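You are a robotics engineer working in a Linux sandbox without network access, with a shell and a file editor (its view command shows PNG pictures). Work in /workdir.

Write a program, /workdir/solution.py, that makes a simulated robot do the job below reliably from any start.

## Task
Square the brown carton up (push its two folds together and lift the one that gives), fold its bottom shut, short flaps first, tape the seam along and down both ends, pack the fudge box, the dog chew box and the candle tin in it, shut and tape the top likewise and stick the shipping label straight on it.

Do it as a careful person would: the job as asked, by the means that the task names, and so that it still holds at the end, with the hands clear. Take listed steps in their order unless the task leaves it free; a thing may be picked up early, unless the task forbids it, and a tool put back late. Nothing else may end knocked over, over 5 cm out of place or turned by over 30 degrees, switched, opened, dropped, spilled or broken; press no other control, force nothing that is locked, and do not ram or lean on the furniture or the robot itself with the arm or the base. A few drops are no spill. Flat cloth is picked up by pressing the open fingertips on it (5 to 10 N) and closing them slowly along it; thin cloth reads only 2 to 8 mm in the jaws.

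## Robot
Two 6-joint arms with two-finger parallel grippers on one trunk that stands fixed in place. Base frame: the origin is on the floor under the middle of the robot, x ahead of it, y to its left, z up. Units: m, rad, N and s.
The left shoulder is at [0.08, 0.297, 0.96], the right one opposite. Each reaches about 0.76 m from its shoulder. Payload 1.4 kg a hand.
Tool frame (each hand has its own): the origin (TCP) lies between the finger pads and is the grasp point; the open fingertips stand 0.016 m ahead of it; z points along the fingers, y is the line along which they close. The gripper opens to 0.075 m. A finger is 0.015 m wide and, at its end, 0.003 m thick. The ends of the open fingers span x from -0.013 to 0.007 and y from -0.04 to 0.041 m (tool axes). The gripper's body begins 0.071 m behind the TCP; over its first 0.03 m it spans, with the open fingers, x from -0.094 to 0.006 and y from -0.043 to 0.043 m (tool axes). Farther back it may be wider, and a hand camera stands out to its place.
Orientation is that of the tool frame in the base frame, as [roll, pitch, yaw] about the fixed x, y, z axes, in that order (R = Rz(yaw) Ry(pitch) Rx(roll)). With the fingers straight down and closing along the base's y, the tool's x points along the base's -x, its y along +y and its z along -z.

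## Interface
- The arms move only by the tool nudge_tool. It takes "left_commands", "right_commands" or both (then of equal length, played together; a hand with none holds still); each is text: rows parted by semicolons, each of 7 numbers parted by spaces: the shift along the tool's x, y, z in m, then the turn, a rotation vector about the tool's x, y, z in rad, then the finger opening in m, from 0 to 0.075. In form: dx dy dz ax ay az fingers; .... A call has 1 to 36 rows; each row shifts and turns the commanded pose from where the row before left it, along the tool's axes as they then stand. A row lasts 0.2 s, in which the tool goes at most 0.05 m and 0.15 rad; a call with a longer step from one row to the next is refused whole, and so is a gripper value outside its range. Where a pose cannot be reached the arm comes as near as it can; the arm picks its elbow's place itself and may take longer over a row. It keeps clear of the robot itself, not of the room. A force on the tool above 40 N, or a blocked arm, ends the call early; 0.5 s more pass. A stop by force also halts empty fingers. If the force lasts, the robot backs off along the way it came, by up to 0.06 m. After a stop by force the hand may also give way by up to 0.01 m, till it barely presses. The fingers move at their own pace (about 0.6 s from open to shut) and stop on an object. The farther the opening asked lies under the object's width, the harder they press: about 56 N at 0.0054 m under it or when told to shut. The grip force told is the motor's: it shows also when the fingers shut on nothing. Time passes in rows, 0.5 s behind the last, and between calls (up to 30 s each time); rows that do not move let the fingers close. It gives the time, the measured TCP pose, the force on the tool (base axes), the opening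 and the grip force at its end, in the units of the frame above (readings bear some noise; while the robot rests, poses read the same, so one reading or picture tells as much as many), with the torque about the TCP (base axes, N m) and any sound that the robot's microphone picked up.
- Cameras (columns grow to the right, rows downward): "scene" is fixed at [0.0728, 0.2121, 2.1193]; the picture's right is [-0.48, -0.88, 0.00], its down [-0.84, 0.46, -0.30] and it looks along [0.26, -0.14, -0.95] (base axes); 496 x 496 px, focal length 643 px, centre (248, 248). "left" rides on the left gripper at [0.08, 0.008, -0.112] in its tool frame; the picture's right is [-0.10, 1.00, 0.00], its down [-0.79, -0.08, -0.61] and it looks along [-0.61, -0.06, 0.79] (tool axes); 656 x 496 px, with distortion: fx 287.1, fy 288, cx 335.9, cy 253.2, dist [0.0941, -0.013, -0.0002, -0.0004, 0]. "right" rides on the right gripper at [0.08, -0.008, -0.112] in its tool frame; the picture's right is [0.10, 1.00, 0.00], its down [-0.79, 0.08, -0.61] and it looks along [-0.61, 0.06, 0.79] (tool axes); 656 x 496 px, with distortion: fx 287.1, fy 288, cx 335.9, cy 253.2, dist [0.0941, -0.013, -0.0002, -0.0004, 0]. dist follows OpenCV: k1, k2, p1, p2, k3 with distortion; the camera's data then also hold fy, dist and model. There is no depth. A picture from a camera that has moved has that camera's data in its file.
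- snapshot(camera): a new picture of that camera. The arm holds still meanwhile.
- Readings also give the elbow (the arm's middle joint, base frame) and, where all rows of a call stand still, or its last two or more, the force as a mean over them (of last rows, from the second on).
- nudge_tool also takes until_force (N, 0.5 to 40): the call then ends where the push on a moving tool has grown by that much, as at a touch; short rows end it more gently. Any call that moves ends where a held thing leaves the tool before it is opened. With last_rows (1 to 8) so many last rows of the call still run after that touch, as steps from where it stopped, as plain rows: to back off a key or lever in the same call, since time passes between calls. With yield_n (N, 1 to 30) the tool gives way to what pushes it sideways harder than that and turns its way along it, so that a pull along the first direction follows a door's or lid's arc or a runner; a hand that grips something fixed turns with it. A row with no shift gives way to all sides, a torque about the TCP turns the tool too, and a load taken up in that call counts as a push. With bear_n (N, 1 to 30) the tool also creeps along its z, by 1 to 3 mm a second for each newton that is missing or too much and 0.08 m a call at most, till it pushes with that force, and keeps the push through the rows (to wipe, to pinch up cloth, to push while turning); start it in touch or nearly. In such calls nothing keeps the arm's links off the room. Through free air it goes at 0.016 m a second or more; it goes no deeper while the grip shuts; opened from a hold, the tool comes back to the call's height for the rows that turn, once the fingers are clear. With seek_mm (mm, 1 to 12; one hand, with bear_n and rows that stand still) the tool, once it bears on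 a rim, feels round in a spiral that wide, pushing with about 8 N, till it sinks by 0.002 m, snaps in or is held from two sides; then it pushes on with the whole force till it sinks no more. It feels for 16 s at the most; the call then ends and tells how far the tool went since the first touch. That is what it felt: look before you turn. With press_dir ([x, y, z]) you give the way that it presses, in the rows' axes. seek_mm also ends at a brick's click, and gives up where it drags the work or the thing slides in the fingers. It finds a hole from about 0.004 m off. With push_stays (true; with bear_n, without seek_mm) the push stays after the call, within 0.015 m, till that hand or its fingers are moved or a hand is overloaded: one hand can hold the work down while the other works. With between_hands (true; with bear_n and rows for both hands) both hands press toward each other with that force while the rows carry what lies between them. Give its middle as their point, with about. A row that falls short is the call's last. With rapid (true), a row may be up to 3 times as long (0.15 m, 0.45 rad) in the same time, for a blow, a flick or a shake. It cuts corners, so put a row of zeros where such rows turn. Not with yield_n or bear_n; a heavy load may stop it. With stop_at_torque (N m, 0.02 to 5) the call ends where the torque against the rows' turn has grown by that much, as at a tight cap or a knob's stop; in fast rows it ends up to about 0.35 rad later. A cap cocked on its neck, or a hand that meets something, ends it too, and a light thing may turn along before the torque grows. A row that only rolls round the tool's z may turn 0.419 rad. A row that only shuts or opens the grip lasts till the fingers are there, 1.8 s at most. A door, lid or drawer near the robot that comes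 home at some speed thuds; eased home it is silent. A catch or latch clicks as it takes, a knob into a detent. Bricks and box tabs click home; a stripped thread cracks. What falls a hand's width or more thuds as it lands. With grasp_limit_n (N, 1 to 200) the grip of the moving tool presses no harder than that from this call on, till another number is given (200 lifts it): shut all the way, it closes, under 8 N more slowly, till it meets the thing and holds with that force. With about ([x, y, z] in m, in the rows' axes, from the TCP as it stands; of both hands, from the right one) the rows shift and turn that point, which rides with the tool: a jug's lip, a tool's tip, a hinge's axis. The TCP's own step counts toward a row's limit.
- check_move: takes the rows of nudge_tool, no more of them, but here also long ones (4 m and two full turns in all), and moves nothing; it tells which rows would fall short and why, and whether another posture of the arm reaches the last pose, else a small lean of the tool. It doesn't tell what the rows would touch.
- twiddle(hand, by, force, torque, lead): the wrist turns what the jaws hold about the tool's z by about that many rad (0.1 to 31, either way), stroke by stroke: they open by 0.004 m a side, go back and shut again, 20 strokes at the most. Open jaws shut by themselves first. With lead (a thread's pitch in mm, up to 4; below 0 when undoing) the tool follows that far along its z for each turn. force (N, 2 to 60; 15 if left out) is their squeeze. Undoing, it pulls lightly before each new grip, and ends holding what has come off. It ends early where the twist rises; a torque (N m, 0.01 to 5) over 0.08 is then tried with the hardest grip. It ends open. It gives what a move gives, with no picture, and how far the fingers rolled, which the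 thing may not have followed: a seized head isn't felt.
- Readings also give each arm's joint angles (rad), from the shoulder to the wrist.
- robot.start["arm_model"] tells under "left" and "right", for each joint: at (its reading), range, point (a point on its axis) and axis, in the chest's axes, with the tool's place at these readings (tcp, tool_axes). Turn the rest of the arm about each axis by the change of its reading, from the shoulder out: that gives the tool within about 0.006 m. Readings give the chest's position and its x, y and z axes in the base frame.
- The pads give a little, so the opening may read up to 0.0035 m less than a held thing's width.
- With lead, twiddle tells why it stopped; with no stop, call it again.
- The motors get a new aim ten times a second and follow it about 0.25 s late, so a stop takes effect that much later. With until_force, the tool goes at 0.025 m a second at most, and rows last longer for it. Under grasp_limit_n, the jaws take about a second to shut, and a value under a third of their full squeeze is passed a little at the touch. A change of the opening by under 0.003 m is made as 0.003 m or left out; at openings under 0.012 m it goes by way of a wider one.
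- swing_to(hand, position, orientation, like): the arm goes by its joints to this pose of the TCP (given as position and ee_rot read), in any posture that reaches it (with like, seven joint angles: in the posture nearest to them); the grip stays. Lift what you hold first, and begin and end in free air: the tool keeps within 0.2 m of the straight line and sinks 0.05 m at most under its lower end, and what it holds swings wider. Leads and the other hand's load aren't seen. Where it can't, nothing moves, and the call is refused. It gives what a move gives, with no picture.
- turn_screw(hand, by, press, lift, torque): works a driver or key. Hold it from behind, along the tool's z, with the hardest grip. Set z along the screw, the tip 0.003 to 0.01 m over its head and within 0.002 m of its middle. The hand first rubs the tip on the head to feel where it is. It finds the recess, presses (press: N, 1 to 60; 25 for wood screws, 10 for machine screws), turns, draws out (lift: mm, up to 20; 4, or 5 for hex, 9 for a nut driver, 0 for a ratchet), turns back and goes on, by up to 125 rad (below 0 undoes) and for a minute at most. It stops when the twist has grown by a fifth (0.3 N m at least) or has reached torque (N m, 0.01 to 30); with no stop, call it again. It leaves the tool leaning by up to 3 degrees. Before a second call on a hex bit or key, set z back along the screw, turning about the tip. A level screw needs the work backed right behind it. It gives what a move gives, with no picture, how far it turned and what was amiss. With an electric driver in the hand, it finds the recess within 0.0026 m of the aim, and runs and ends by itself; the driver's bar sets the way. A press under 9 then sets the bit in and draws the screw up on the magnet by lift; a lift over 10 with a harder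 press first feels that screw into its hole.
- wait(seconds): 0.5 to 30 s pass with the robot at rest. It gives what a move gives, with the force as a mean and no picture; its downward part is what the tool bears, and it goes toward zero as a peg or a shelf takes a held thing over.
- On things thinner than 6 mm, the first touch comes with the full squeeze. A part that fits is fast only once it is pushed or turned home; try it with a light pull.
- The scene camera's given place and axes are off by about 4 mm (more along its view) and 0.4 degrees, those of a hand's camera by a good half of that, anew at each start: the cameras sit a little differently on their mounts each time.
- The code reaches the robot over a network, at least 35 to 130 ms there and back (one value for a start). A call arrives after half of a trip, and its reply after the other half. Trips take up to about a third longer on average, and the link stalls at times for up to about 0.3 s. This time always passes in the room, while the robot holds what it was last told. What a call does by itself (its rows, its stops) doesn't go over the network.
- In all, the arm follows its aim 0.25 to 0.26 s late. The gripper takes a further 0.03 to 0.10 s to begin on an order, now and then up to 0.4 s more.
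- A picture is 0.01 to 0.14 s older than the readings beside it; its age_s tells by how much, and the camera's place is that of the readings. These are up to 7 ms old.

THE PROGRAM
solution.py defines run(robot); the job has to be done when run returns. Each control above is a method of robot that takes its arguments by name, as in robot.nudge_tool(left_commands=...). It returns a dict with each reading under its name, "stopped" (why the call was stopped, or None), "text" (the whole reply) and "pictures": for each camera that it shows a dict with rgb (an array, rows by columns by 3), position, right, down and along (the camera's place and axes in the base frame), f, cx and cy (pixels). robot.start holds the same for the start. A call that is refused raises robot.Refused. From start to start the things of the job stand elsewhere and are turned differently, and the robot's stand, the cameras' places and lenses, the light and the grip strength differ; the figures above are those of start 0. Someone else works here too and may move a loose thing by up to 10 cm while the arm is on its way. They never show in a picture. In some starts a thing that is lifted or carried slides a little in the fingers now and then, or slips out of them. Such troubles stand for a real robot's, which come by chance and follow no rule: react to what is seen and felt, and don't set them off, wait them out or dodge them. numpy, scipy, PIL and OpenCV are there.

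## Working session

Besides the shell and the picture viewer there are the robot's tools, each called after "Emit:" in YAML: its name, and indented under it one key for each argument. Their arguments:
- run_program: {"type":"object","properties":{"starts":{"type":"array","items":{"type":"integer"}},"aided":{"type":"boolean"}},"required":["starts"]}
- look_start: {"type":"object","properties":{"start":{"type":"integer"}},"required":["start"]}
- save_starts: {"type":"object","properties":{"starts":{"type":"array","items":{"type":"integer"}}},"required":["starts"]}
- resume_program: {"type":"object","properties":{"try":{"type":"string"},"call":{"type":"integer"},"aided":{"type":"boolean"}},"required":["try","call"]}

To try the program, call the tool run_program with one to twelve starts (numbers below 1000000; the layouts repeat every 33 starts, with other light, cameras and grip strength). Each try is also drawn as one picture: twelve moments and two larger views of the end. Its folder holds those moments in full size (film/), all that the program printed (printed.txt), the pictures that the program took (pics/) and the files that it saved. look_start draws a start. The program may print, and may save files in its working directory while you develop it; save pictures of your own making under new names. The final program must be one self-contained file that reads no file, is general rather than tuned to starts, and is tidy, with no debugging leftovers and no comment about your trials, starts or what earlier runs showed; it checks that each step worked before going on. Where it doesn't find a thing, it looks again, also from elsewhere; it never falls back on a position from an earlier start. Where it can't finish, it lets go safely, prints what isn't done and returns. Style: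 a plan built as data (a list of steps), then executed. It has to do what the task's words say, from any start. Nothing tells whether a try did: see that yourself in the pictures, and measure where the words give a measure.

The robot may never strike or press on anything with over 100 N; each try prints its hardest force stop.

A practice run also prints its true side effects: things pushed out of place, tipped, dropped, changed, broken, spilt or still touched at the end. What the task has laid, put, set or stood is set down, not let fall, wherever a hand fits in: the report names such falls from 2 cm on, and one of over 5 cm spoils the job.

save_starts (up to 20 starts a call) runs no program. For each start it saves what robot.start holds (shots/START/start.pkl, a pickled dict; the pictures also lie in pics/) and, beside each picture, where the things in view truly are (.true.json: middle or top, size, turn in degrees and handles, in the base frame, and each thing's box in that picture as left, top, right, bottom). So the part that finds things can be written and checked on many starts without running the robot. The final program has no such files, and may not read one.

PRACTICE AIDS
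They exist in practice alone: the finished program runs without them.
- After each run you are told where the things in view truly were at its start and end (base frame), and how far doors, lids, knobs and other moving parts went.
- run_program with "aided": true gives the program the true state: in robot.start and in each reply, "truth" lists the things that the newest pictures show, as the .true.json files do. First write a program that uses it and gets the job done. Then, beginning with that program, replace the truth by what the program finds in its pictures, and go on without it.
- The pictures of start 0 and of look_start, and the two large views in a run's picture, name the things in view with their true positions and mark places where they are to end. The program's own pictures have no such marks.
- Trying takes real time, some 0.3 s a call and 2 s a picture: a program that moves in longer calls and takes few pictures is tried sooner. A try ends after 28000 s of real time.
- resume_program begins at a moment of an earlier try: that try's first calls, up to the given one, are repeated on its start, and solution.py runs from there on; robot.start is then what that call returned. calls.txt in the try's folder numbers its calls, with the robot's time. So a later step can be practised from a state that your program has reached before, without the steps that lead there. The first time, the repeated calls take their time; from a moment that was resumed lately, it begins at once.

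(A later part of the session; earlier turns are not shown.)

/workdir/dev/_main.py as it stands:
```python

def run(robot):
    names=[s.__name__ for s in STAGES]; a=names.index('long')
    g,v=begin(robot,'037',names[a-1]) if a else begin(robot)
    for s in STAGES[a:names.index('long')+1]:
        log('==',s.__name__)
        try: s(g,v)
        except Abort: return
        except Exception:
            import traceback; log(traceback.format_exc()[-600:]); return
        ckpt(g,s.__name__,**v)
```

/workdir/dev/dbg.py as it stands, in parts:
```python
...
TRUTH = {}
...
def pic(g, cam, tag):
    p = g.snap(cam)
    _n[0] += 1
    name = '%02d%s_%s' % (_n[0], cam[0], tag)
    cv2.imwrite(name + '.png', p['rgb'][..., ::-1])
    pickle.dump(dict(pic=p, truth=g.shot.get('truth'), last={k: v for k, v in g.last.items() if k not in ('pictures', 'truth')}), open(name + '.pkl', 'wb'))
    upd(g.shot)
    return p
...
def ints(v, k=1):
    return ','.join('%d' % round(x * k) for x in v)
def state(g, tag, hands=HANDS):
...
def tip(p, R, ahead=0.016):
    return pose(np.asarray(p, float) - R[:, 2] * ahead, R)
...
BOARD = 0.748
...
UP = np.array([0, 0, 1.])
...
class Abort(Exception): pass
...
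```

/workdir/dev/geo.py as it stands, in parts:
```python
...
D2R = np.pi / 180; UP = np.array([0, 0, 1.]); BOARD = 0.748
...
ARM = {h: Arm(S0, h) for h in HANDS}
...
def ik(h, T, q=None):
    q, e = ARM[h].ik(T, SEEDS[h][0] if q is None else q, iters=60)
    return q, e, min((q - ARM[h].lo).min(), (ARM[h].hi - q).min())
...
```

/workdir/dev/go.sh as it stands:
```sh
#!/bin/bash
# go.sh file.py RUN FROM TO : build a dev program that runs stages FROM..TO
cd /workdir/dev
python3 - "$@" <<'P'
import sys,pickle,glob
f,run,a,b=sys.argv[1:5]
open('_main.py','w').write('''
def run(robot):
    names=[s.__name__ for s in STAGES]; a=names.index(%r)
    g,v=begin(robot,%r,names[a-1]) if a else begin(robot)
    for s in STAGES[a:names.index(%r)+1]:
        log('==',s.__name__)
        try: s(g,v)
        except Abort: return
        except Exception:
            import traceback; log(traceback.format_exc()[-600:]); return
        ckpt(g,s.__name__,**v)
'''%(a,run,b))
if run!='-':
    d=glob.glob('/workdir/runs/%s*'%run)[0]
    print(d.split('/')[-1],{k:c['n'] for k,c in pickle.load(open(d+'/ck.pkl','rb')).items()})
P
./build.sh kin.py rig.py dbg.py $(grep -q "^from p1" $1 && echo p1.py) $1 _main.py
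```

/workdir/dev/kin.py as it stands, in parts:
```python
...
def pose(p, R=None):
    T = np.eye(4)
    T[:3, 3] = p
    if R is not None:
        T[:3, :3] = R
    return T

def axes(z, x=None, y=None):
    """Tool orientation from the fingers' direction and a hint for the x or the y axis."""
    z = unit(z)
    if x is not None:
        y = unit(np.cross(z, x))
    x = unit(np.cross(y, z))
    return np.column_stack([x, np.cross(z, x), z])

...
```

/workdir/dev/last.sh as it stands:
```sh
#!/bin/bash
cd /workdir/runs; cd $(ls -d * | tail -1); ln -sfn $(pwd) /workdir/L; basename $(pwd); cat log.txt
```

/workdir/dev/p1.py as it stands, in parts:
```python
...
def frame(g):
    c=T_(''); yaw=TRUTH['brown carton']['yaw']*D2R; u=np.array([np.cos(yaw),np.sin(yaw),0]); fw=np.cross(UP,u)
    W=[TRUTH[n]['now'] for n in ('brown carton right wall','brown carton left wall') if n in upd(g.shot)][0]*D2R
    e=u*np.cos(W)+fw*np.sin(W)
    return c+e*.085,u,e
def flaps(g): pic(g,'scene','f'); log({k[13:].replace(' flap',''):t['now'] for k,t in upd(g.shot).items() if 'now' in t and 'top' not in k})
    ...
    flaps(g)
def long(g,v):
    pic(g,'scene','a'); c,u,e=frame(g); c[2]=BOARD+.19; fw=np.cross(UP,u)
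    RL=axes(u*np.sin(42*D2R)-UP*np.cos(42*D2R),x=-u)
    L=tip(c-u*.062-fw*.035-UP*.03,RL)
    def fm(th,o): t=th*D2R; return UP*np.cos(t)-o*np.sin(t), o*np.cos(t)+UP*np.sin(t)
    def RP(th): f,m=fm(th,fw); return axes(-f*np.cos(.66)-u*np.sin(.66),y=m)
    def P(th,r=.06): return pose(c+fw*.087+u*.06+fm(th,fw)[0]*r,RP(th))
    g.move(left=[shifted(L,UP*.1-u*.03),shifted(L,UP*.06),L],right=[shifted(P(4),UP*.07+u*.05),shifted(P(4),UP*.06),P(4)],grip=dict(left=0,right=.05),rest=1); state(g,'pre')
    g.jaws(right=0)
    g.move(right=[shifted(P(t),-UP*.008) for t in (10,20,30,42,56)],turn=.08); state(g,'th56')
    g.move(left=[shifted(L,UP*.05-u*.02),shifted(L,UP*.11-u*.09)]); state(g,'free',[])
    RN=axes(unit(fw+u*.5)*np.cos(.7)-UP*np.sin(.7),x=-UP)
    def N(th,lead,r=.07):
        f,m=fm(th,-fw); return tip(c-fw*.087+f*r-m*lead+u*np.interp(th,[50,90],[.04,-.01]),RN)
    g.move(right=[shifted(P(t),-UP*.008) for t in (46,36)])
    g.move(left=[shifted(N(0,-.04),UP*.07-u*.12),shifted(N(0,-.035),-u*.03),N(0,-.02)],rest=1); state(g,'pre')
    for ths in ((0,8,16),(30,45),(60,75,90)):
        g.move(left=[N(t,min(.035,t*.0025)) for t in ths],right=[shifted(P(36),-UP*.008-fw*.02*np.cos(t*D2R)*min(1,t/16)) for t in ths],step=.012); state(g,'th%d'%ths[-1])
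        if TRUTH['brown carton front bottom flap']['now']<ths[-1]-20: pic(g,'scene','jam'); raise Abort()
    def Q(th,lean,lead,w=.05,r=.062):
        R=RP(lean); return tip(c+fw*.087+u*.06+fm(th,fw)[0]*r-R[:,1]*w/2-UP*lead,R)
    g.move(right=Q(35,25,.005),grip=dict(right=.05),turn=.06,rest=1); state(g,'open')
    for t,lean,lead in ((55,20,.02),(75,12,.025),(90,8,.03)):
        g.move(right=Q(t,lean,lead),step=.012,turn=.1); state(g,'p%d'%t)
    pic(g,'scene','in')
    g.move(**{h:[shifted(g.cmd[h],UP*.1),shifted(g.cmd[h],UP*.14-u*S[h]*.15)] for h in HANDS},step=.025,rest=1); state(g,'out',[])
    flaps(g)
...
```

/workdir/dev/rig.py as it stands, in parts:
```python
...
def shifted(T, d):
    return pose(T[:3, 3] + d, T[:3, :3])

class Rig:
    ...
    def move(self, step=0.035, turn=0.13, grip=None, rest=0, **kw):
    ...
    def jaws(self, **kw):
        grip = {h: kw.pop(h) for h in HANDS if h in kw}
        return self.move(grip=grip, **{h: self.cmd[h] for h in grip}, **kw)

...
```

```bash
cd /workdir; ls runs/013* runs/014* runs/015* | head -60; cat dev/mont.py; ls v | head -50
```

```text
runs/013_start11:
01r_look.pkl
01r_look.png
02r_down.pkl
02r_down.png
03l_up.pkl
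03l_up.png
04s_up.pkl
04s_up.png
05r_up.pkl
05r_up.png
calls.txt
ck.pkl
film
film.png
log.txt
pics
printed.txt
solution.py

runs/014_start11:
01l_over.pkl
01l_over.png
02s_laid.pkl
02s_laid.png
03l_laid.pkl
03l_laid.png
04s_lift.pkl
04s_lift.png
05l_lift.pkl
05l_lift.png
06s_tilt.pkl
06s_tilt.png
07l_tilt.pkl
07l_tilt.png
calls.txt
ck.pkl
film
film.png
log.txt
pics
printed.txt
solution.py

runs/015_start11:
01s_lift.pkl
01s_lift.png
02l_lift.pkl
02l_lift.png
03s_lift.pkl
03s_lift.png
04l_lift.pkl
04l_lift.png
calls.txt
film
film.png
log.txt
pics
printed.txt
solution.py
#!/usr/bin/env python3
# usage: mont.py out cols scale file...   (file may end with :x0,y0,x1,y1 crop and @180)
import sys,os
from PIL import Image, ImageDraw
out,cols,scale=sys.argv[1],int(sys.argv[2]),float(sys.argv[3])
ims=[]
for f in sys.argv[4:]:
    flip=f.endswith('@180'); f=f.replace('@180','')
    crop=None
    if ':' in f: f,c=f.split(':'); crop=tuple(map(int,c.split(',')))
    im=Image.open(f).convert('RGB')
    if crop: im=im.crop(crop)
    if flip: im=im.rotate(180)
    im=im.resize((int(im.width*scale),int(im.height*scale)),Image.LANCZOS)
    d=ImageDraw.Draw(im); d.rectangle((0,0,90,11),fill='black'); d.text((1,0),os.path.basename(f)[:-4],fill='yellow')
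    ims.append(im)
w=max(i.width for i in ims);h=max(i.height for i in ims)
W=Image.new('RGB',(w*cols,h*((len(ims)+cols-1)//cols)))
for k,i in enumerate(ims): W.paste(i,(w*(k%cols),h*(k//cols)))
W.save('/workdir/v/'+out+'.png')
a.png
b.png
```

```bash
cd /workdir; dev/mont.py a 2 1 runs/013*/01r_look.png runs/013*/03l_up.png runs/015*/02l_lift.png runs/040*/02s_jam.png
```

```text
(no output)
```

View /workdir/v/a.png

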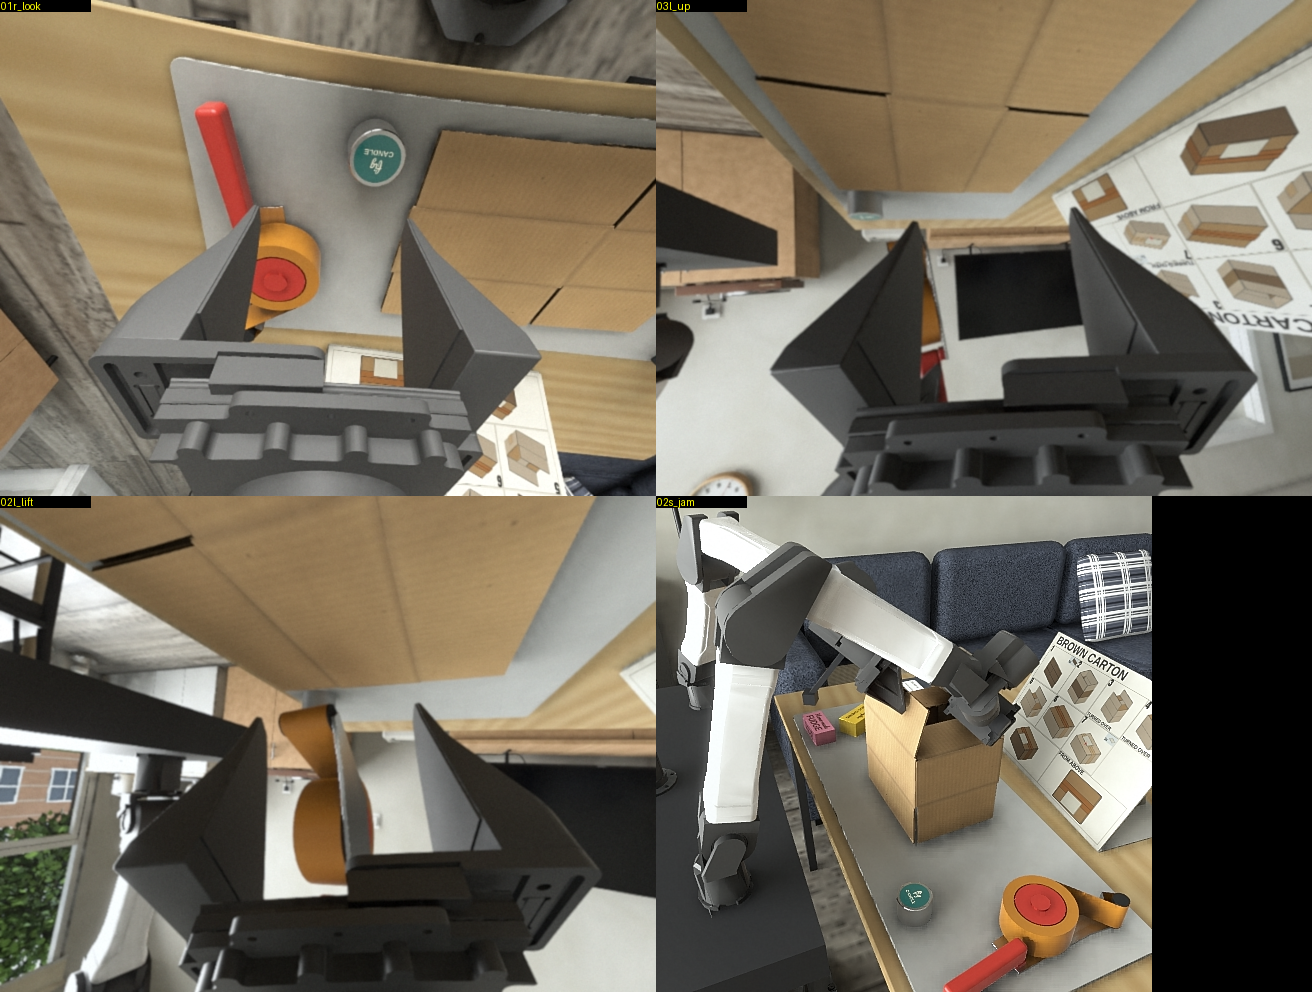

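```bash
cd /workdir/dev; cat > t6.py <<'E'
from geo import *
X=np.array([1.,0,0]);Y=np.array([0,1.,0])
c=np.array([.44,-.08,BOARD+.187])
def fm(th,o): t=th*D2R; return UP*np.cos(t)-o*np.sin(t), o*np.cos(t)+UP*np.sin(t)
for h,o,s in (('right',X,-1),('left',-X,1),('left',X,1),('right',-X,-1)):
  for psi in (60,75,90):
    for cam in (1,-1):
        out=[];q=None
        for th in (0,20,40,60,80):
            f,m=fm(th,o); R=axes(-f*np.cos(psi*D2R)-s*Y*np.sin(psi*D2R),x=cam*f)
            T=pose(c+o*.087+f*.06+s*Y*.1,R)
            best=None
            for seed in ([q] if q is not None else [])+[np.array([.2,.8,1.7,.3,1.57+a,b]) for a in (-1,1) for b in (-1.5,0,1.5)]:
                qq,e,mg=ik(h,T,seed)
                if best is None or e<best[1]-1e-4: best=(qq,e,mg)
            q=best[0]
            out.append('X' if best[1]>1e-3 else '%s'%np.round(np.degrees(q[3:])).astype(int).tolist())
        print(h,'far' if o[0]>0 else 'near',psi,'cam up' if cam>0 else 'cam dn',*out)
print(np.degrees(ARM['left'].lo),np.degrees(ARM['left'].hi))
E
python3 t6.py
```

```text
right far 60 cam up [84, 30, 79] [52, 28, 78] [19, 26, 79] [-17, 24, 81] [-59, 23, 87]
right far 60 cam dn X [51, 30, -91] [16, 30, -91] [-22, 30, -90] [-69, 30, -90]
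right far 75 cam up X [65, 14, 64] [36, 12, 63] [1, 9, 68] [-46, 8, 81]
right far 75 cam dn X [63, 14, -106] [30, 13, -106] [-9, 11, -103] [-59, 10, -95]
right far 90 cam up X X X X X
right far 90 cam dn X X X X X
left near 60 cam up X X X [88, 18, 118] X
left near 60 cam dn [25, 40, -43] [46, 31, -41] [70, 23, -44] X X
left near 75 cam up X X X X X
left near 75 cam dn [-4, 28, -30] [7, 21, -20] [17, 14, -11] [22, 9, 1] [8, 3, 26]
left near 90 cam up X X X X [-84, 20, -100]
left near 90 cam dn [-60, 21, 0] [-59, 19, 20] [-61, 18, 40] [-64, 17, 60] [-69, 16, 80]
left far 60 cam up [45, 33, 116] [16, 37, 113] [-11, 42, 108] [-38, 45, 102] [-65, 47, 94]
left far 60 cam dn [55, 35, -56] [22, 42, -59] [-7, 49, -65] [-37, 55, -74] [-70, 58, -84]
left far 75 cam up X X [-26, 26, 115] [-44, 29, 105] [-62, 30, 95]
left far 75 cam dn [23, 22, -43] [0, 26, -51] [-23, 31, -61] [-46, 35, -72] [-71, 37, -84]
left far 90 cam up X X X X [-62, 14, 100]
left far 90 cam dn [-43, 14, 0] [-49, 15, -20] [-56, 16, -40] [-65, 17, -60] [-73, 17, -80]
right near 60 cam up [67, 31, 73] [85, 33, 76] X X X
right near 60 cam dn [70, 30, -91] X X X X
right near 75 cam up [75, 18, 56] [88, 20, 64] X X X
right near 75 cam dn [81, 16, -111] X X X X
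right near 90 cam up X X X X X
right near 90 cam dn X X X X X
[-148.  -88.    2.  -88.    2. -118.] [173. 118. 175.  88. 178. 118.]
```

```bash
cd /workdir/dev; python3 - <<'E'
s=open('p1.py').read()
a=s.index('def long(g,v):')
s=s[:a]+'''def long(g,v):
    pic(g,'scene','a'); c,u,e=frame(g); c[2]=BOARD+.19; fw=np.cross(UP,u)
    RL=axes(u*np.sin(42*D2R)-UP*np.cos(42*D2R),x=-u)
    L=tip(c-u*.062-fw*.035-UP*.03,RL)
    def fm(th,o): t=th*D2R; return UP*np.cos(t)-o*np.sin(t), o*np.cos(t)+UP*np.sin(t)
    def RP(th,psi=56*D2R): f,m=fm(th,fw); return axes(-f*np.cos(psi)-u*np.sin(psi),y=m)
    def P(th,r=.064): return pose(c+fw*.087+u*.098+fm(th,fw)[0]*r,RP(th))
    g.move(left=[shifted(L,UP*.1-u*.03),shifted(L,UP*.06),L],right=[shifted(P(4),UP*.07+u*.08),shifted(P(4),UP*.03+u*.05),P(4)],grip=dict(left=0,right=.05),rest=1); state(g,'pre')
    g.jaws(right=0)
    g.move(right=[shifted(P(t),-UP*.008) for t in (10,20,30,42,56,74)],turn=.08); state(g,'th74')
    RN=axes(u*np.sin(30*D2R)-UP*np.cos(30*D2R),x=-u)
    def N(th,lead,r=.068):
        f,m=fm(th,-fw); return tip(c-fw*.087+f*r-m*lead+u*.02+fw*.0375,RN)
    g.move(left=[shifted(L,UP*.05-u*.02),shifted(L,UP*.13-u*.03)]); state(g,'free',[])
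    g.move(left=[shifted(N(0,-.02),UP*.05),N(0,-.02)],grip=dict(left=.075),rest=1); state(g,'pre')
    for ths in ((0,8,16),(30,45),(58,68)):
        g.move(left=[N(t,min(.02,t*.0015)*np.cos(t*D2R)**.5) for t in ths],right=[shifted(P(74),-UP*.008-fw*.015*np.cos(t*D2R)*min(1,t/16)) for t in ths],step=.012); state(g,'th%d'%ths[-1])
        if TRUTH['brown carton front bottom flap']['now']<ths[-1]-22: pic(g,'scene','jam'); raise Abort()
    g.move(right=shifted(P(66),UP*.005),grip=dict(right=.02),rest=1); state(g,'open')
    g.move(right=[shifted(P(66),UP*.01+u*.06),shifted(P(50),UP*.05+u*.15)],step=.02); state(g,'away')
    g.move(left=tip(c+u*.02-UP*.03,RN),step=.01,rest=2); state(g,'flat'); pic(g,'scene','in')
    g.move(left=[tip(c+u*.02+UP*.1,RN),tip(c-u*.12+UP*.14,RN)],step=.02,rest=1); state(g,'out',[])
    flaps(g)
STAGES=[square,further,pinch,stand,release,short,long]
'''
open('p1.py','w').write(s)
E
./go.sh p1.py 037 long long
```

```text
037_start11 {'short': 27}
built
```

Emit:
resume_program:
  try: "037_start11"
  call: 27
  aided: true

```text
start 11: the program ran to its end; ended at 108 s after 9 calls; force stops 0; side effects: parcel back bottom is still touched; parcel front bottom is still touched; picture: runs/041_start11/film.png
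truly, at the start (base frame, m): brown carton middle [0.425, -0.005, 0.75], turned -90.0 degrees; fudge box middle [0.31, 0.24, 0.766], turned -86.0 degrees; brown carton inside top [0.38, -0.005, 0.836], turned -90.0 degrees; dog chew box middle [0.418, 0.236, 0.768], turned -146.0 degrees; candle tin middle [0.315, -0.355, 0.768], turned -90.0 degrees; shipping label middle [0.545, 0.26, 0.823], turned -90.0 degrees; brown carton left bottom flap middle [0.335, 0.03, 0.757], turned to 0.0 degrees (shut 90.0, open 0.0); brown carton back bottom flap middle [0.331, -0.175, 0.76], turned to 0.0 degrees (shut 90.0, open 0.0); brown carton front bottom flap middle [0.331, -0.005, 0.75], turned to 0.0 degrees (shut 90.0, open 0.0); brown carton left wall middle [0.425, 0.03, 0.757], turned to 2.0 degrees (shut 90.0, open 0.0); label feeder middle [0.571, 0.26, 0.785], turned -90.0 degrees; brown carton right bottom flap middle [0.335, -0.21, 0.753], turned to -0.0 degrees (shut 90.0, open 0.0); brown carton back wall middle [0.425, -0.175, 0.76], turned to 178.0 degrees (shut 90.0, open 0.0); brown carton left top flap middle [0.515, 0.03, 0.757], turned to 0.0 degrees (shut 90.0, open 0.0); grey packing board middle [0.45, -0.09, 0.744], turned -90.0 degrees; brown carton right wall middle [0.425, -0.21, 0.753], turned to 2.0 degrees (shut 90.0, open 0.0)
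truly, at the end (base frame, m): brown carton middle [0.355, -0.089, 0.884], turned -87.0 degrees; fudge box middle [0.31, 0.24, 0.766], turned -86.0 degrees; brown carton inside top [0.442, -0.085, 0.929], turned -87.0 degrees; dog chew box middle [0.418, 0.236, 0.768], turned -146.0 degrees; candle tin middle [0.315, -0.355, 0.768], turned -90.0 degrees; brown carton right bottom flap middle [0.445, -0.162, 0.932], turned to 88.7 degrees (shut 90.0, open 0.0); brown carton front bottom flap middle [0.365, -0.088, 0.977], turned to 12.6 degrees (shut 90.0, open 0.0); brown carton right wall middle [0.447, -0.206, 0.884], turned to 90.7 degrees (shut 90.0, open 0.0); brown carton back bottom flap middle [0.487, -0.081, 0.946], turned to 75.3 degrees (shut 90.0, open 0.0); brown carton left bottom flap middle [0.439, -0.005, 0.932], turned to 89.1 degrees (shut 90.0, open 0.0); brown carton back wall middle [0.529, -0.079, 0.884], turned to 89.3 degrees (shut 90.0, open 0.0); brown carton right top flap middle [0.447, -0.206, 0.795], turned to -0.0 degrees (shut 90.0, open 0.0); brown carton left wall middle [0.437, 0.038, 0.884], turned to 90.7 degrees (shut 90.0, open 0.0); brown carton front top flap middle [0.354, -0.089, 0.791], turned to -1.1 degrees (shut 90.0, open 0.0); grey packing board middle [0.45, -0.091, 0.744], turned -90.0 degrees; red tape gun middle [0.439, -0.466, 0.777], turned 10.0 degrees
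truly, parts that move: brown carton left bottom flap turns from 90 (shut) to 0 (open) degrees: 0 at the start, 0 to 107.2 on the way, 89.1 at the end; brown carton back bottom flap turns from 90 (shut) to 0 (open) degrees: 0 at the start, 0 to 75.4 on the way, 75.3 at the end; brown carton front bottom flap turns from 90 (shut) to 0 (open) degrees: 0 at the start, 0 to 12.8 on the way, 12.6 at the end; brown carton left wall turns from 90 (shut) to 0 (open) degrees: 2 at the start, 2 to 90.7 on the way, 90.7 at the end; brown carton right bottom flap turns from 90 (shut) to 0 (open) degrees: -0 at the start, -0 to 88.9 on the way, 88.7 at the end; brown carton back wall turns from 90 (shut) to 0 (open) degrees: 178 at the start, 89.3 to 178 on the way, 89.3 at the end; brown carton left top flap turns from 90 (shut) to 0 (open) degrees: 0 at the start, 0 to 0 on the way, 0 at the end; brown carton right wall turns from 90 (shut) to 0 (open) degrees: 2 at the start, 2 to 90.7 on the way, 90.7 at the end
```

```bash
cd /workdir; dev/last.sh
```

```text
041_start11
resumed 88.9 88.9 0,0,0,0,-1,0
== long
pre t96 C[351,-86,884 y-85 t90] L[545,260,823 y-90 t0] Fu[310,240,766 y-86 t0] Do[418,236,768 y-146 t0] Ti[315,-355,768 y-90 t0] bb=1 fb=0 lb=107 rb=81 ft=1 rt=0 W=88 |l 398,-15,934 e4,-3,14 r-2,-2,0 F0,0,2 w0.0 |r 527,-171,1005 e0,1,3 r0,0,0 F-3,1,-1 w49.8
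th74 t101 C[349,-87,884 y-84 t90] bb=74 rb=89 ft=0 W=90 |l 399,-15,934 e4,-3,14 r-2,-2,0 F-1,0,3 w0.0 |r 467,-172,955 e-3,5,7 r1,1,1 F0,0,2 w2.7
free t102 lb=89
pre t104 |l 368,-98,1016 e0,2,-3 r0,0,0 F2,-4,2 w75.0 |r 468,-172,955 e-2,5,7 r1,1,1 F0,1,3 w2.7
  lean left 425,-95,1012 0mm 5deg
th16 t106 C[351,-88,884 y-87 t90] bb=75 fb=8 |l 400,-97,1015 e-25,-2,3 r0,4,-2 F-1,-3,4 w75.0 |r 463,-179,954 e8,0,6 r0,0,-1 F5,2,0 w2.7
  lean left 447,-93,988 0mm 5deg
th45 t108 C[355,-89,884 y-87 t90] fb=13 ft=-1 W=91 |l 409,-100,1002 e-38,-7,14 r-2,6,-2 F-3,-2,5 w75.0 |r 466,-178,953 e7,0,5 r0,0,-2 F3,2,1 w2.7
```

```bash
cd /workdir; dev/mont.py a 2 2.2 L/02s_jam.png:150,100,400,350 L/film/$(ls L/film | tail -1):150,100,400,350; ls L/film L/pics
```

```text
L/film:
00_89s.png
01_89s.png
02_89s.png
03_89s.png
04_95s.png
05_95s.png
06_101s.png
07_101s.png
08_106s.png
09_108s.png
10_108s.png
11_108s.png

L/pics:
044_scene.json
044_scene.png
045_scene.json
045_scene.png
056_scene.json
056_scene.png
```

View /workdir/v/a.png

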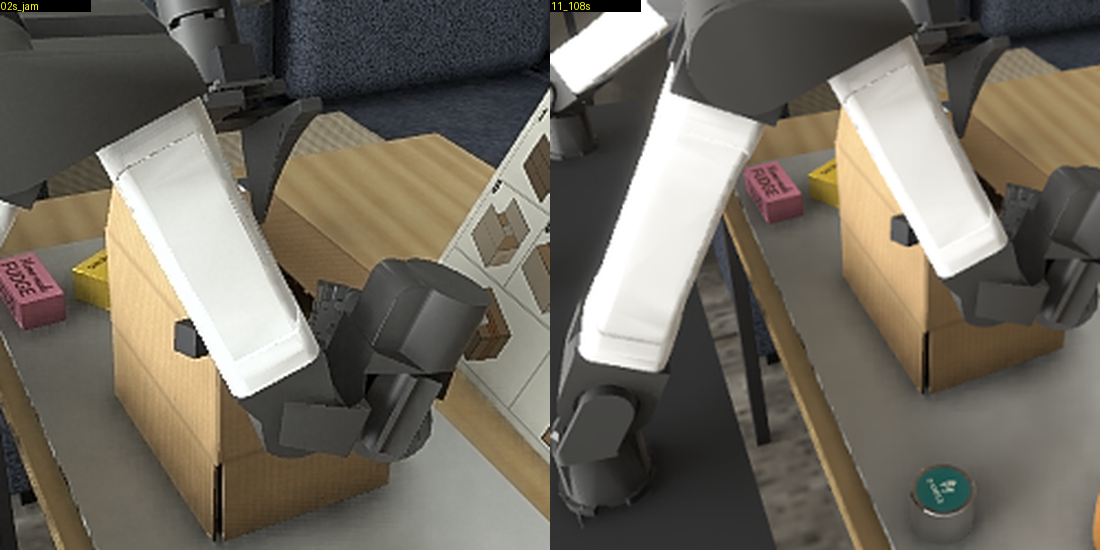

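View /workdir/L/film.png

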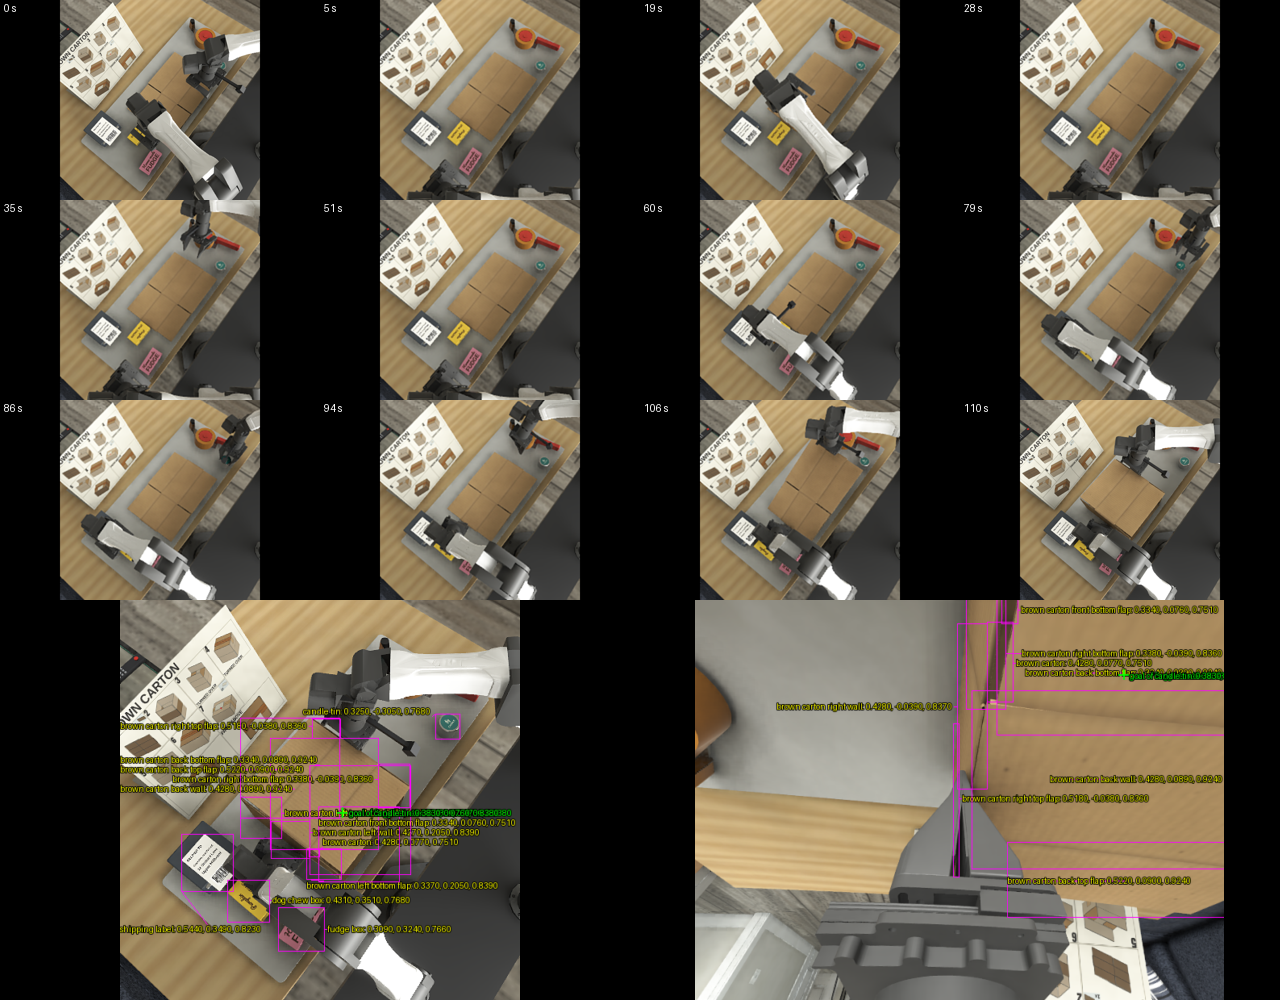

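```bash
cd /workdir/dev; sed -i 's/psi=56\*D2R/psi=71*D2R/; s/right=\[shifted(P(4),UP\*.07+u\*.08),shifted(P(4),UP\*.03+u\*.05),P(4)\]/right=[shifted(P0,UP*.07+u*.08),shifted(P0,UP*.02+u*.05),P0]/; s/^    g.move(left=\[shifted(L,UP\*.1-u\*.03)/    P0=pose(P(3)[:3,3],RP(11))\n&/; s/for t in (10,20,30,42,56,74)/for t in (15,30,42,56,74)/' p1.py; ./go.sh p1.py 037 long long
```

```text
037_start11 {'short': 27}
built
```

Emit:
resume_program:
  try: "037_start11"
  call: 27
  aided: true

```text
start 11: the program ran to its end; ended at 108 s after 9 calls; force stops 0; side effects: parcel back bottom is still touched; parcel front bottom is still touched; picture: runs/042_start11/film.png
truly, at the start (base frame, m): brown carton middle [0.425, -0.005, 0.75], turned -90.0 degrees; fudge box middle [0.31, 0.24, 0.766], turned -86.0 degrees; brown carton inside top [0.38, -0.005, 0.836], turned -90.0 degrees; dog chew box middle [0.418, 0.236, 0.768], turned -146.0 degrees; candle tin middle [0.315, -0.355, 0.768], turned -90.0 degrees; shipping label middle [0.545, 0.26, 0.823], turned -90.0 degrees; brown carton left bottom flap middle [0.335, 0.03, 0.757], turned to 0.0 degrees (shut 90.0, open 0.0); brown carton back bottom flap middle [0.331, -0.175, 0.76], turned to 0.0 degrees (shut 90.0, open 0.0); brown carton front bottom flap middle [0.331, -0.005, 0.75], turned to 0.0 degrees (shut 90.0, open 0.0); brown carton left wall middle [0.425, 0.03, 0.757], turned to 2.0 degrees (shut 90.0, open 0.0); label feeder middle [0.571, 0.26, 0.785], turned -90.0 degrees; brown carton right bottom flap middle [0.335, -0.21, 0.753], turned to -0.0 degrees (shut 90.0, open 0.0); brown carton back wall middle [0.425, -0.175, 0.76], turned to 178.0 degrees (shut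 90.0, open 0.0); brown carton left top flap middle [0.515, 0.03, 0.757], turned to 0.0 degrees (shut 90.0, open 0.0); grey packing board middle [0.45, -0.09, 0.744], turned -90.0 degrees; brown carton right wall middle [0.425, -0.21, 0.753], turned to 2.0 degrees (shut 90.0, open 0.0)
truly, at the end (base frame, m): brown carton middle [0.353, -0.089, 0.884], turned -87.0 degrees; fudge box middle [0.31, 0.24, 0.766], turned -86.0 degrees; brown carton inside top [0.44, -0.084, 0.929], turned -87.0 degrees; dog chew box middle [0.418, 0.236, 0.768], turned -146.0 degrees; candle tin middle [0.315, -0.355, 0.768], turned -90.0 degrees; brown carton right bottom flap middle [0.444, -0.162, 0.932], turned to 88.9 degrees (shut 90.0, open 0.0); brown carton front bottom flap middle [0.362, -0.088, 0.977], turned to 12.6 degrees (shut 90.0, open 0.0); brown carton right wall middle [0.447, -0.206, 0.884], turned to 89.9 degrees (shut 90.0, open 0.0); brown carton back bottom flap middle [0.485, -0.081, 0.946], turned to 75.3 degrees (shut 90.0, open 0.0); brown carton left bottom flap middle [0.435, -0.005, 0.932], turned to 88.9 degrees (shut 90.0, open 0.0); brown carton back wall middle [0.526, -0.079, 0.884], turned to 90.1 degrees (shut 90.0, open 0.0); brown carton right top flap middle [0.447, -0.206, 0.795], turned to -0.0 degrees (shut 90.0, open 0.0); brown carton left wall middle [0.432, 0.038, 0.884], turned to 89.9 degrees (shut 90.0, open 0.0); brown carton front top flap middle [0.353, -0.089, 0.791], turned to -0.4 degrees (shut 90.0, open 0.0); grey packing board middle [0.45, -0.091, 0.744], turned -90.0 degrees; red tape gun middle [0.439, -0.466, 0.777], turned 10.0 degrees
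truly, parts that move: brown carton left bottom flap turns from 90 (shut) to 0 (open) degrees: 0 at the start, 0 to 108.7 on the way, 88.9 at the end; brown carton back bottom flap turns from 90 (shut) to 0 (open) degrees: 0 at the start, 0 to 75.4 on the way, 75.3 at the end; brown carton front bottom flap turns from 90 (shut) to 0 (open) degrees: 0 at the start, 0 to 12.7 on the way, 12.6 at the end; brown carton left wall turns from 90 (shut) to 0 (open) degrees: 2 at the start, 2 to 89.9 on the way, 89.9 at the end; brown carton right bottom flap turns from 90 (shut) to 0 (open) degrees: -0 at the start, -0 to 89 on the way, 88.9 at the end; brown carton back wall turns from 90 (shut) to 0 (open) degrees: 178 at the start, 90.1 to 178 on the way, 90.1 at the end; brown carton left top flap turns from 90 (shut) to 0 (open) degrees: 0 at the start, 0 to 0 on the way, 0 at the end; brown carton right wall turns from 90 (shut) to 0 (open) degrees: 2 at the start, 2 to 89.9 on the way, 89.9 at the end
```

```bash
cd /workdir; dev/last.sh
```

```text
042_start11
resumed 88.9 88.9 0,0,0,0,-1,0
== long
pre t96 C[352,-86,884 y-85 t90] L[545,260,823 y-90 t0] Fu[310,240,766 y-86 t0] Do[418,236,768 y-146 t0] Ti[315,-355,768 y-90 t0] bb=1 fb=0 lb=108 rb=81 ft=1 rt=0 W=88 |l 401,-14,933 e7,-2,14 r-2,-2,-1 F0,0,2 w0.0 |r 526,-170,1006 e-2,2,5 r0,-1,0 F-1,0,-1 w49.8
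th74 t101 C[352,-87,884 y-84 t90] bb=73 rb=89 ft=2 W=90 |l 401,-14,933 e6,-2,13 r-2,-2,-1 F0,0,3 w0.0 |r 469,-173,956 e-1,4,8 r1,1,1 F0,-1,1 w2.7
free t103 lb=89
pre t105 C[353,-87,884 y-84 t90] |l 368,-98,1014 e0,1,-6 r0,0,0 F1,-2,2 w75.0 |r 469,-173,956 e-1,4,8 r1,1,1 F1,-1,3 w2.7
  lean left 425,-95,1012 0mm 5deg
th16 t107 C[349,-89,884 y-86 t90] bb=75 fb=8 |l 400,-98,1017 e-25,-3,5 r0,4,-2 F-3,-2,-1 w75.0 |r 462,-178,953 e6,0,6 r0,0,-1 F5,1,0 w2.7
  lean left 447,-93,988 0mm 5deg
th45 t108 C[353,-89,884 y-87 t90] fb=13 ft=0 |l 408,-99,1008 e-39,-7,20 r-2,6,-3 F-4,0,4 w75.0 |r 464,-177,953 e5,1,5 r0,0,-1 F2,0,2 w2.7
```

```bash
cd /workdir/dev; cat > e12.py <<'E'
from p1 import *
def long2(g,v):
    pic(g,'scene','a'); c,u,e=frame(g); c[2]=BOARD+.19; fw=np.cross(UP,u)
    RL=axes(u*np.sin(42*D2R)-UP*np.cos(42*D2R),x=-u)
    L=tip(c-u*.062-fw*.035-UP*.03,RL)
    def fm(th,o): t=th*D2R; return UP*np.cos(t)-o*np.sin(t), o*np.cos(t)+UP*np.sin(t)
    def RP(th,psi=62*D2R): f,m=fm(th,fw); return axes(-f*np.cos(psi)-u*np.sin(psi),y=m)
    def P(th,r=.064): return pose(c+fw*.087+u*.098+fm(th,fw)[0]*r,RP(th))
    P0=pose(P(2)[:3,3],RP(5))
    g.move(left=[shifted(L,UP*.1-u*.03),shifted(L,UP*.06),L],right=[shifted(P0,UP*.07+u*.08),shifted(P0,UP*.02+u*.05),P0],grip=dict(left=0,right=.05),rest=1); state(g,'pre',[])
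    g.jaws(right=0)
    for t in (12,20,28,36,46,60,76):
        g.move(right=shifted(P(t),-UP*.008),turn=.08); state(g,'th%d M%s'%(t,ints(g.last['right_moment'],100)),['right'])
    def N(th,r=.064): f,m=fm(th,-fw); return pose(c-fw*.087-u*.1+f*r,axes(u,x=-f))
    g.move(left=[shifted(L,UP*.05-u*.02),shifted(L,UP*.08-u*.1),shifted(N(0),-u*.07),N(0)],grip=dict(left=.05),rest=1); state(g,'pre')
    g.jaws(left=0)
    for t in (12,20,28,36,46,60,76):
        g.move(left=shifted(N(t),-UP*.008),turn=.08); state(g,'th%d M%s'%(t,ints(g.last['left_moment'],100)),['left'])
    pic(g,'scene','in')
STAGES=[short,long2]
E
./go.sh e12.py 037 long2 long2
```

```text
037_start11 {'short': 27}
built
```

Emit:
resume_program:
  try: "037_start11"
  call: 27
  aided: true

```text
start 11: the program ran to its end; ended at 117 s after 20 calls; force stops 0; side effects: parcel back bottom is still touched; parcel front bottom is still touched; picture: runs/043_start11/film.png
truly, at the start (base frame, m): brown carton middle [0.425, -0.005, 0.75], turned -90.0 degrees; fudge box middle [0.31, 0.24, 0.766], turned -86.0 degrees; brown carton inside top [0.38, -0.005, 0.836], turned -90.0 degrees; dog chew box middle [0.418, 0.236, 0.768], turned -146.0 degrees; candle tin middle [0.315, -0.355, 0.768], turned -90.0 degrees; shipping label middle [0.545, 0.26, 0.823], turned -90.0 degrees; brown carton left bottom flap middle [0.335, 0.03, 0.757], turned to 0.0 degrees (shut 90.0, open 0.0); brown carton back bottom flap middle [0.331, -0.175, 0.76], turned to 0.0 degrees (shut 90.0, open 0.0); brown carton front bottom flap middle [0.331, -0.005, 0.75], turned to 0.0 degrees (shut 90.0, open 0.0); brown carton left wall middle [0.425, 0.03, 0.757], turned to 2.0 degrees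 (shut 90.0, open 0.0); label feeder middle [0.571, 0.26, 0.785], turned -90.0 degrees; brown carton right bottom flap middle [0.335, -0.21, 0.753], turned to -0.0 degrees (shut 90.0, open 0.0); brown carton back wall middle [0.425, -0.175, 0.76], turned to 178.0 degrees (shut 90.0, open 0.0); brown carton left top flap middle [0.515, 0.03, 0.757], turned to 0.0 degrees (shut 90.0, open 0.0); grey packing board middle [0.45, -0.09, 0.744], turned -90.0 degrees; brown carton right wall middle [0.425, -0.21, 0.753], turned to 2.0 degrees (shut 90.0, open 0.0)
truly, at the end (base frame, m): brown carton middle [0.354, -0.09, 0.89], turned -85.0 degrees; fudge box middle [0.31, 0.24, 0.766], turned -86.0 degrees; brown carton inside top [0.442, -0.082, 0.932], turned -85.0 degrees; dog chew box middle [0.418, 0.236, 0.768], turned -146.0 degrees; candle tin middle [0.315, -0.355, 0.768], turned -90.0 degrees; brown carton right bottom flap middle [0.448, -0.158, 0.936], turned to 89.1 degrees (shut 90.0, open 0.0); brown carton left bottom flap middle [0.436, -0.001, 0.934], turned to 89.4 degrees (shut 90.0, open 0.0); brown carton right wall middle [0.451, -0.202, 0.888], turned to 91.4 degrees (shut 90.0, open 0.0); brown carton left wall middle [0.43, 0.041, 0.887], turned to 91.4 degrees (shut 90.0, open 0.0); brown carton front bottom flap middle [0.396, -0.086, 0.956], turned to 68.1 degrees (shut 90.0, open 0.0); brown carton back bottom flap middle [0.486, -0.074, 0.945], turned to 79.1 degrees (shut 90.0, open 0.0); brown carton back wall middle [0.527, -0.071, 0.885], turned to 88.6 degrees (shut 90.0, open 0.0); brown carton right top flap middle [0.449, -0.202, 0.799], turned to -0.0 degrees (shut 90.0, open 0.0); brown carton front top flap middle [0.352, -0.091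, 0.796], turned to 0.9 degrees (shut 90.0, open 0.0); grey packing board middle [0.45, -0.091, 0.744], turned -90.0 degrees; red tape gun middle [0.439, -0.466, 0.777], turned 10.0 degrees
truly, parts that move: brown carton left bottom flap turns from 90 (shut) to 0 (open) degrees: 0 at the start, 0 to 110.8 on the way, 89.4 at the end; brown carton back bottom flap turns from 90 (shut) to 0 (open) degrees: 0 at the start, 0 to 79.1 on the way, 79.1 at the end; brown carton front bottom flap turns from 90 (shut) to 0 (open) degrees: 0 at the start, -1.5 to 68.1 on the way, 68.1 at the end; brown carton left wall turns from 90 (shut) to 0 (open) degrees: 2 at the start, 2 to 91.8 on the way, 91.4 at the end; brown carton right bottom flap turns from 90 (shut) to 0 (open) degrees: -0 at the start, -0 to 89.1 on the way, 89.1 at the end; brown carton back wall turns from 90 (shut) to 0 (open) degrees: 178 at the start, 88.2 to 178 on the way, 88.6 at the end; brown carton left top flap turns from 90 (shut) to 0 (open) degrees: 0 at the start, 0 to 0 on the way, 0 at the end; brown carton right wall turns from 90 (shut) to 0 (open) degrees: 2 at the start, 2 to 91.8 on the way, 91.4 at the end
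```

```bash
cd /workdir; dev/last.sh
```

```text
043_start11
resumed 88.9 88.9 0,0,0,0,-1,0
== long2
pre t96 C[351,-86,884 y-85 t90] L[545,260,823 y-90 t0] Fu[310,240,766 y-86 t0] Do[418,236,768 y-146 t0] Ti[315,-355,768 y-90 t0] bb=1 fb=0 lb=108 rb=81 ft=1 rt=0 W=88
th12 M-31,19,-11 t98 C[352,-85,885 y-85 t90] bb=12 lb=109 rb=82 ft=2 W=89 |r 520,-172,1003 e2,1,10 r0,1,-1 F2,1,2 w2.7
th20 M-39,26,-1 t99 C[349,-86,885 y-85 t90] bb=19 ft=4 W=90 |r 509,-171,1001 e0,3,11 r1,1,-1 F6,-1,3 w2.7
th28 M-43,33,-21 t100 bb=27 W=91 |r 501,-170,997 e-1,4,10 r1,2,-1 F5,-1,4 w2.7
th36 M-39,33,-27 t101 C[350,-88,887 y-84 t90] bb=35 lb=111 rb=83 ft=3 W=92 |r 494,-170,992 e0,5,11 r2,2,0 F3,-1,3 w2.7
th46 M-27,25,-9 t102 C[349,-87,886 y-84 t90] bb=46 lb=110 rb=86 W=91 |r 484,-170,984 e-1,6,10 r1,1,0 F2,-1,4 w2.7
th60 M-26,19,-1 t103 C[349,-86,885 y-83 t90] bb=60 lb=109 rb=88 ft=2 W=90 |r 474,-171,970 e-2,5,8 r1,0,1 F2,0,3 w2.7
th76 M0,25,11 t104 C[349,-85,884 y-84 t90] bb=76 lb=108 rb=89 |r 467,-173,952 e-3,4,7 r1,1,1 F1,0,3 w2.7
pre t108 C[350,-84,884 y-84 t90] fb=-2 lb=89 ft=1 |l 341,13,1001 e0,2,-1 r0,0,0 F-1,1,0 w50.0 |r 467,-173,952 e-2,4,7 r1,1,1 F1,0,2 w2.7
th12 M17,-18,7 t110 C[352,-88,884 y-84 t90] fb=11 W=91 |l 352,11,999 e-2,0,7 r-1,-3,-1 F-3,1,1 w2.5
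th20 M68,-27,0 t111 C[353,-88,884 y-85 t90] fb=17 |l 360,12,997 e-2,0,7 r-1,-4,-1 F-1,0,4 w2.7
th28 M34,-37,1 t112 C[354,-89,884 y-85 t90] fb=25 |l 370,12,994 e-1,-1,7 r-1,-4,-1 F-4,2,2 w2.7
th36 M-3,-33,6 t113 C[354,-89,885 y-85 t90] fb=33 |l 377,13,990 e-1,-1,8 r-1,-4,-1 F-4,1,-1 w2.5
th46 M18,-33,10 t114 C[354,-89,884 y-85 t90] fb=43 W=92 |l 386,15,982 e-1,0,8 r-1,-5,-1 F-2,1,1 w2.5
th60 M17,-19,15 t116 C[354,-90,884 y-85 t90] fb=58 |l 396,15,969 e0,0,7 r-1,-4,-1 F-5,2,2 w2.5
th76 M76,-50,0 t117 C[354,-90,890 y-85 t92] bb=79 fb=68 W=91 |l 403,16,961 e1,0,16 r-1,-8,-1 F-2,1,4 w2.7
CKPT long2 call 47
```

```bash
cd /workdir/dev; python3 - <<'E'
s=open('p1.py').read()
a=s.index('def long(g,v):')
s=s[:a]+'''def long(g,v):
    pic(g,'scene','a'); c,u,e=frame(g); c[2]=BOARD+.187; fw=np.cross(UP,u)
    def fm(th,o): t=th*D2R; return UP*np.cos(t)-o*np.sin(t), o*np.cos(t)+UP*np.sin(t)
    def RP(th,psi=62*D2R): f,m=fm(th,fw); return axes(-f*np.cos(psi)-u*np.sin(psi),y=m)
    def P(th,r=.064): return pose(c+fw*.087+u*.102+fm(th,fw)[0]*r,RP(th))
    def N(th,r=.064): f,m=fm(th,-fw); return pose(c-fw*.087-u*.108+f*r,axes(u,x=-f))
    P0=pose(P(2)[:3,3],RP(5))
    g.move(left=[shifted(N(0),UP*.06-u*.11),shifted(N(0),-u*.06),N(0)],right=[shifted(P0,UP*.07+u*.1),shifted(P0,UP*.02+u*.05),P0],grip=dict(left=.05,right=.05),rest=1); state(g,'pre',[])
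    g.jaws(right=0,left=0)
    for ts in ((12,20,28),(36,46),(60,74)):
        g.move(right=[shifted(P(t),-UP*.005) for t in ts],left=[shifted(N(t),-UP*.005) for t in ts],turn=.08); state(g,'th%d'%ts[-1])
    g.move(left=N(50),grip=dict(left=.012),turn=.1); g.move(left=[shifted(N(45),-u*.06),shifted(N(30),-u*.09+UP*.05)],grip=dict(left=.02)); state(g,'free',[])
    RN=axes(u*np.sin(25*D2R)-UP*np.cos(25*D2R),x=-u)
    def H(x,z): return tip(c-u*.06+fw*x+UP*z,RN)
    g.move(left=[shifted(H(-.012,.11),-u*.05),H(-.012,.09),H(-.012,.05),H(0,-.005)],grip=dict(left=.075),step=.02,rest=1); state(g,'near')
    g.move(right=P(66),grip=dict(right=.012),rest=1); state(g,'open',[])
    g.move(right=[shifted(P(66),UP*.005+u*.06),shifted(P(50),UP*.05+u*.15)],step=.02); state(g,'away')
    g.move(left=H(0,-.05),grip=dict(left=.04),step=.01,rest=2); state(g,'flat',['left']); pic(g,'scene','in')
    g.move(left=[H(0,.1),shifted(H(0,.14),-u*.08)],step=.02,rest=1); state(g,'out',[])
    flaps(g)
STAGES=[square,further,pinch,stand,release,short,long]
'''
open('p1.py','w').write(s)
E
./go.sh p1.py 037 long long
```

```text
037_start11 {'short': 27}
built
```

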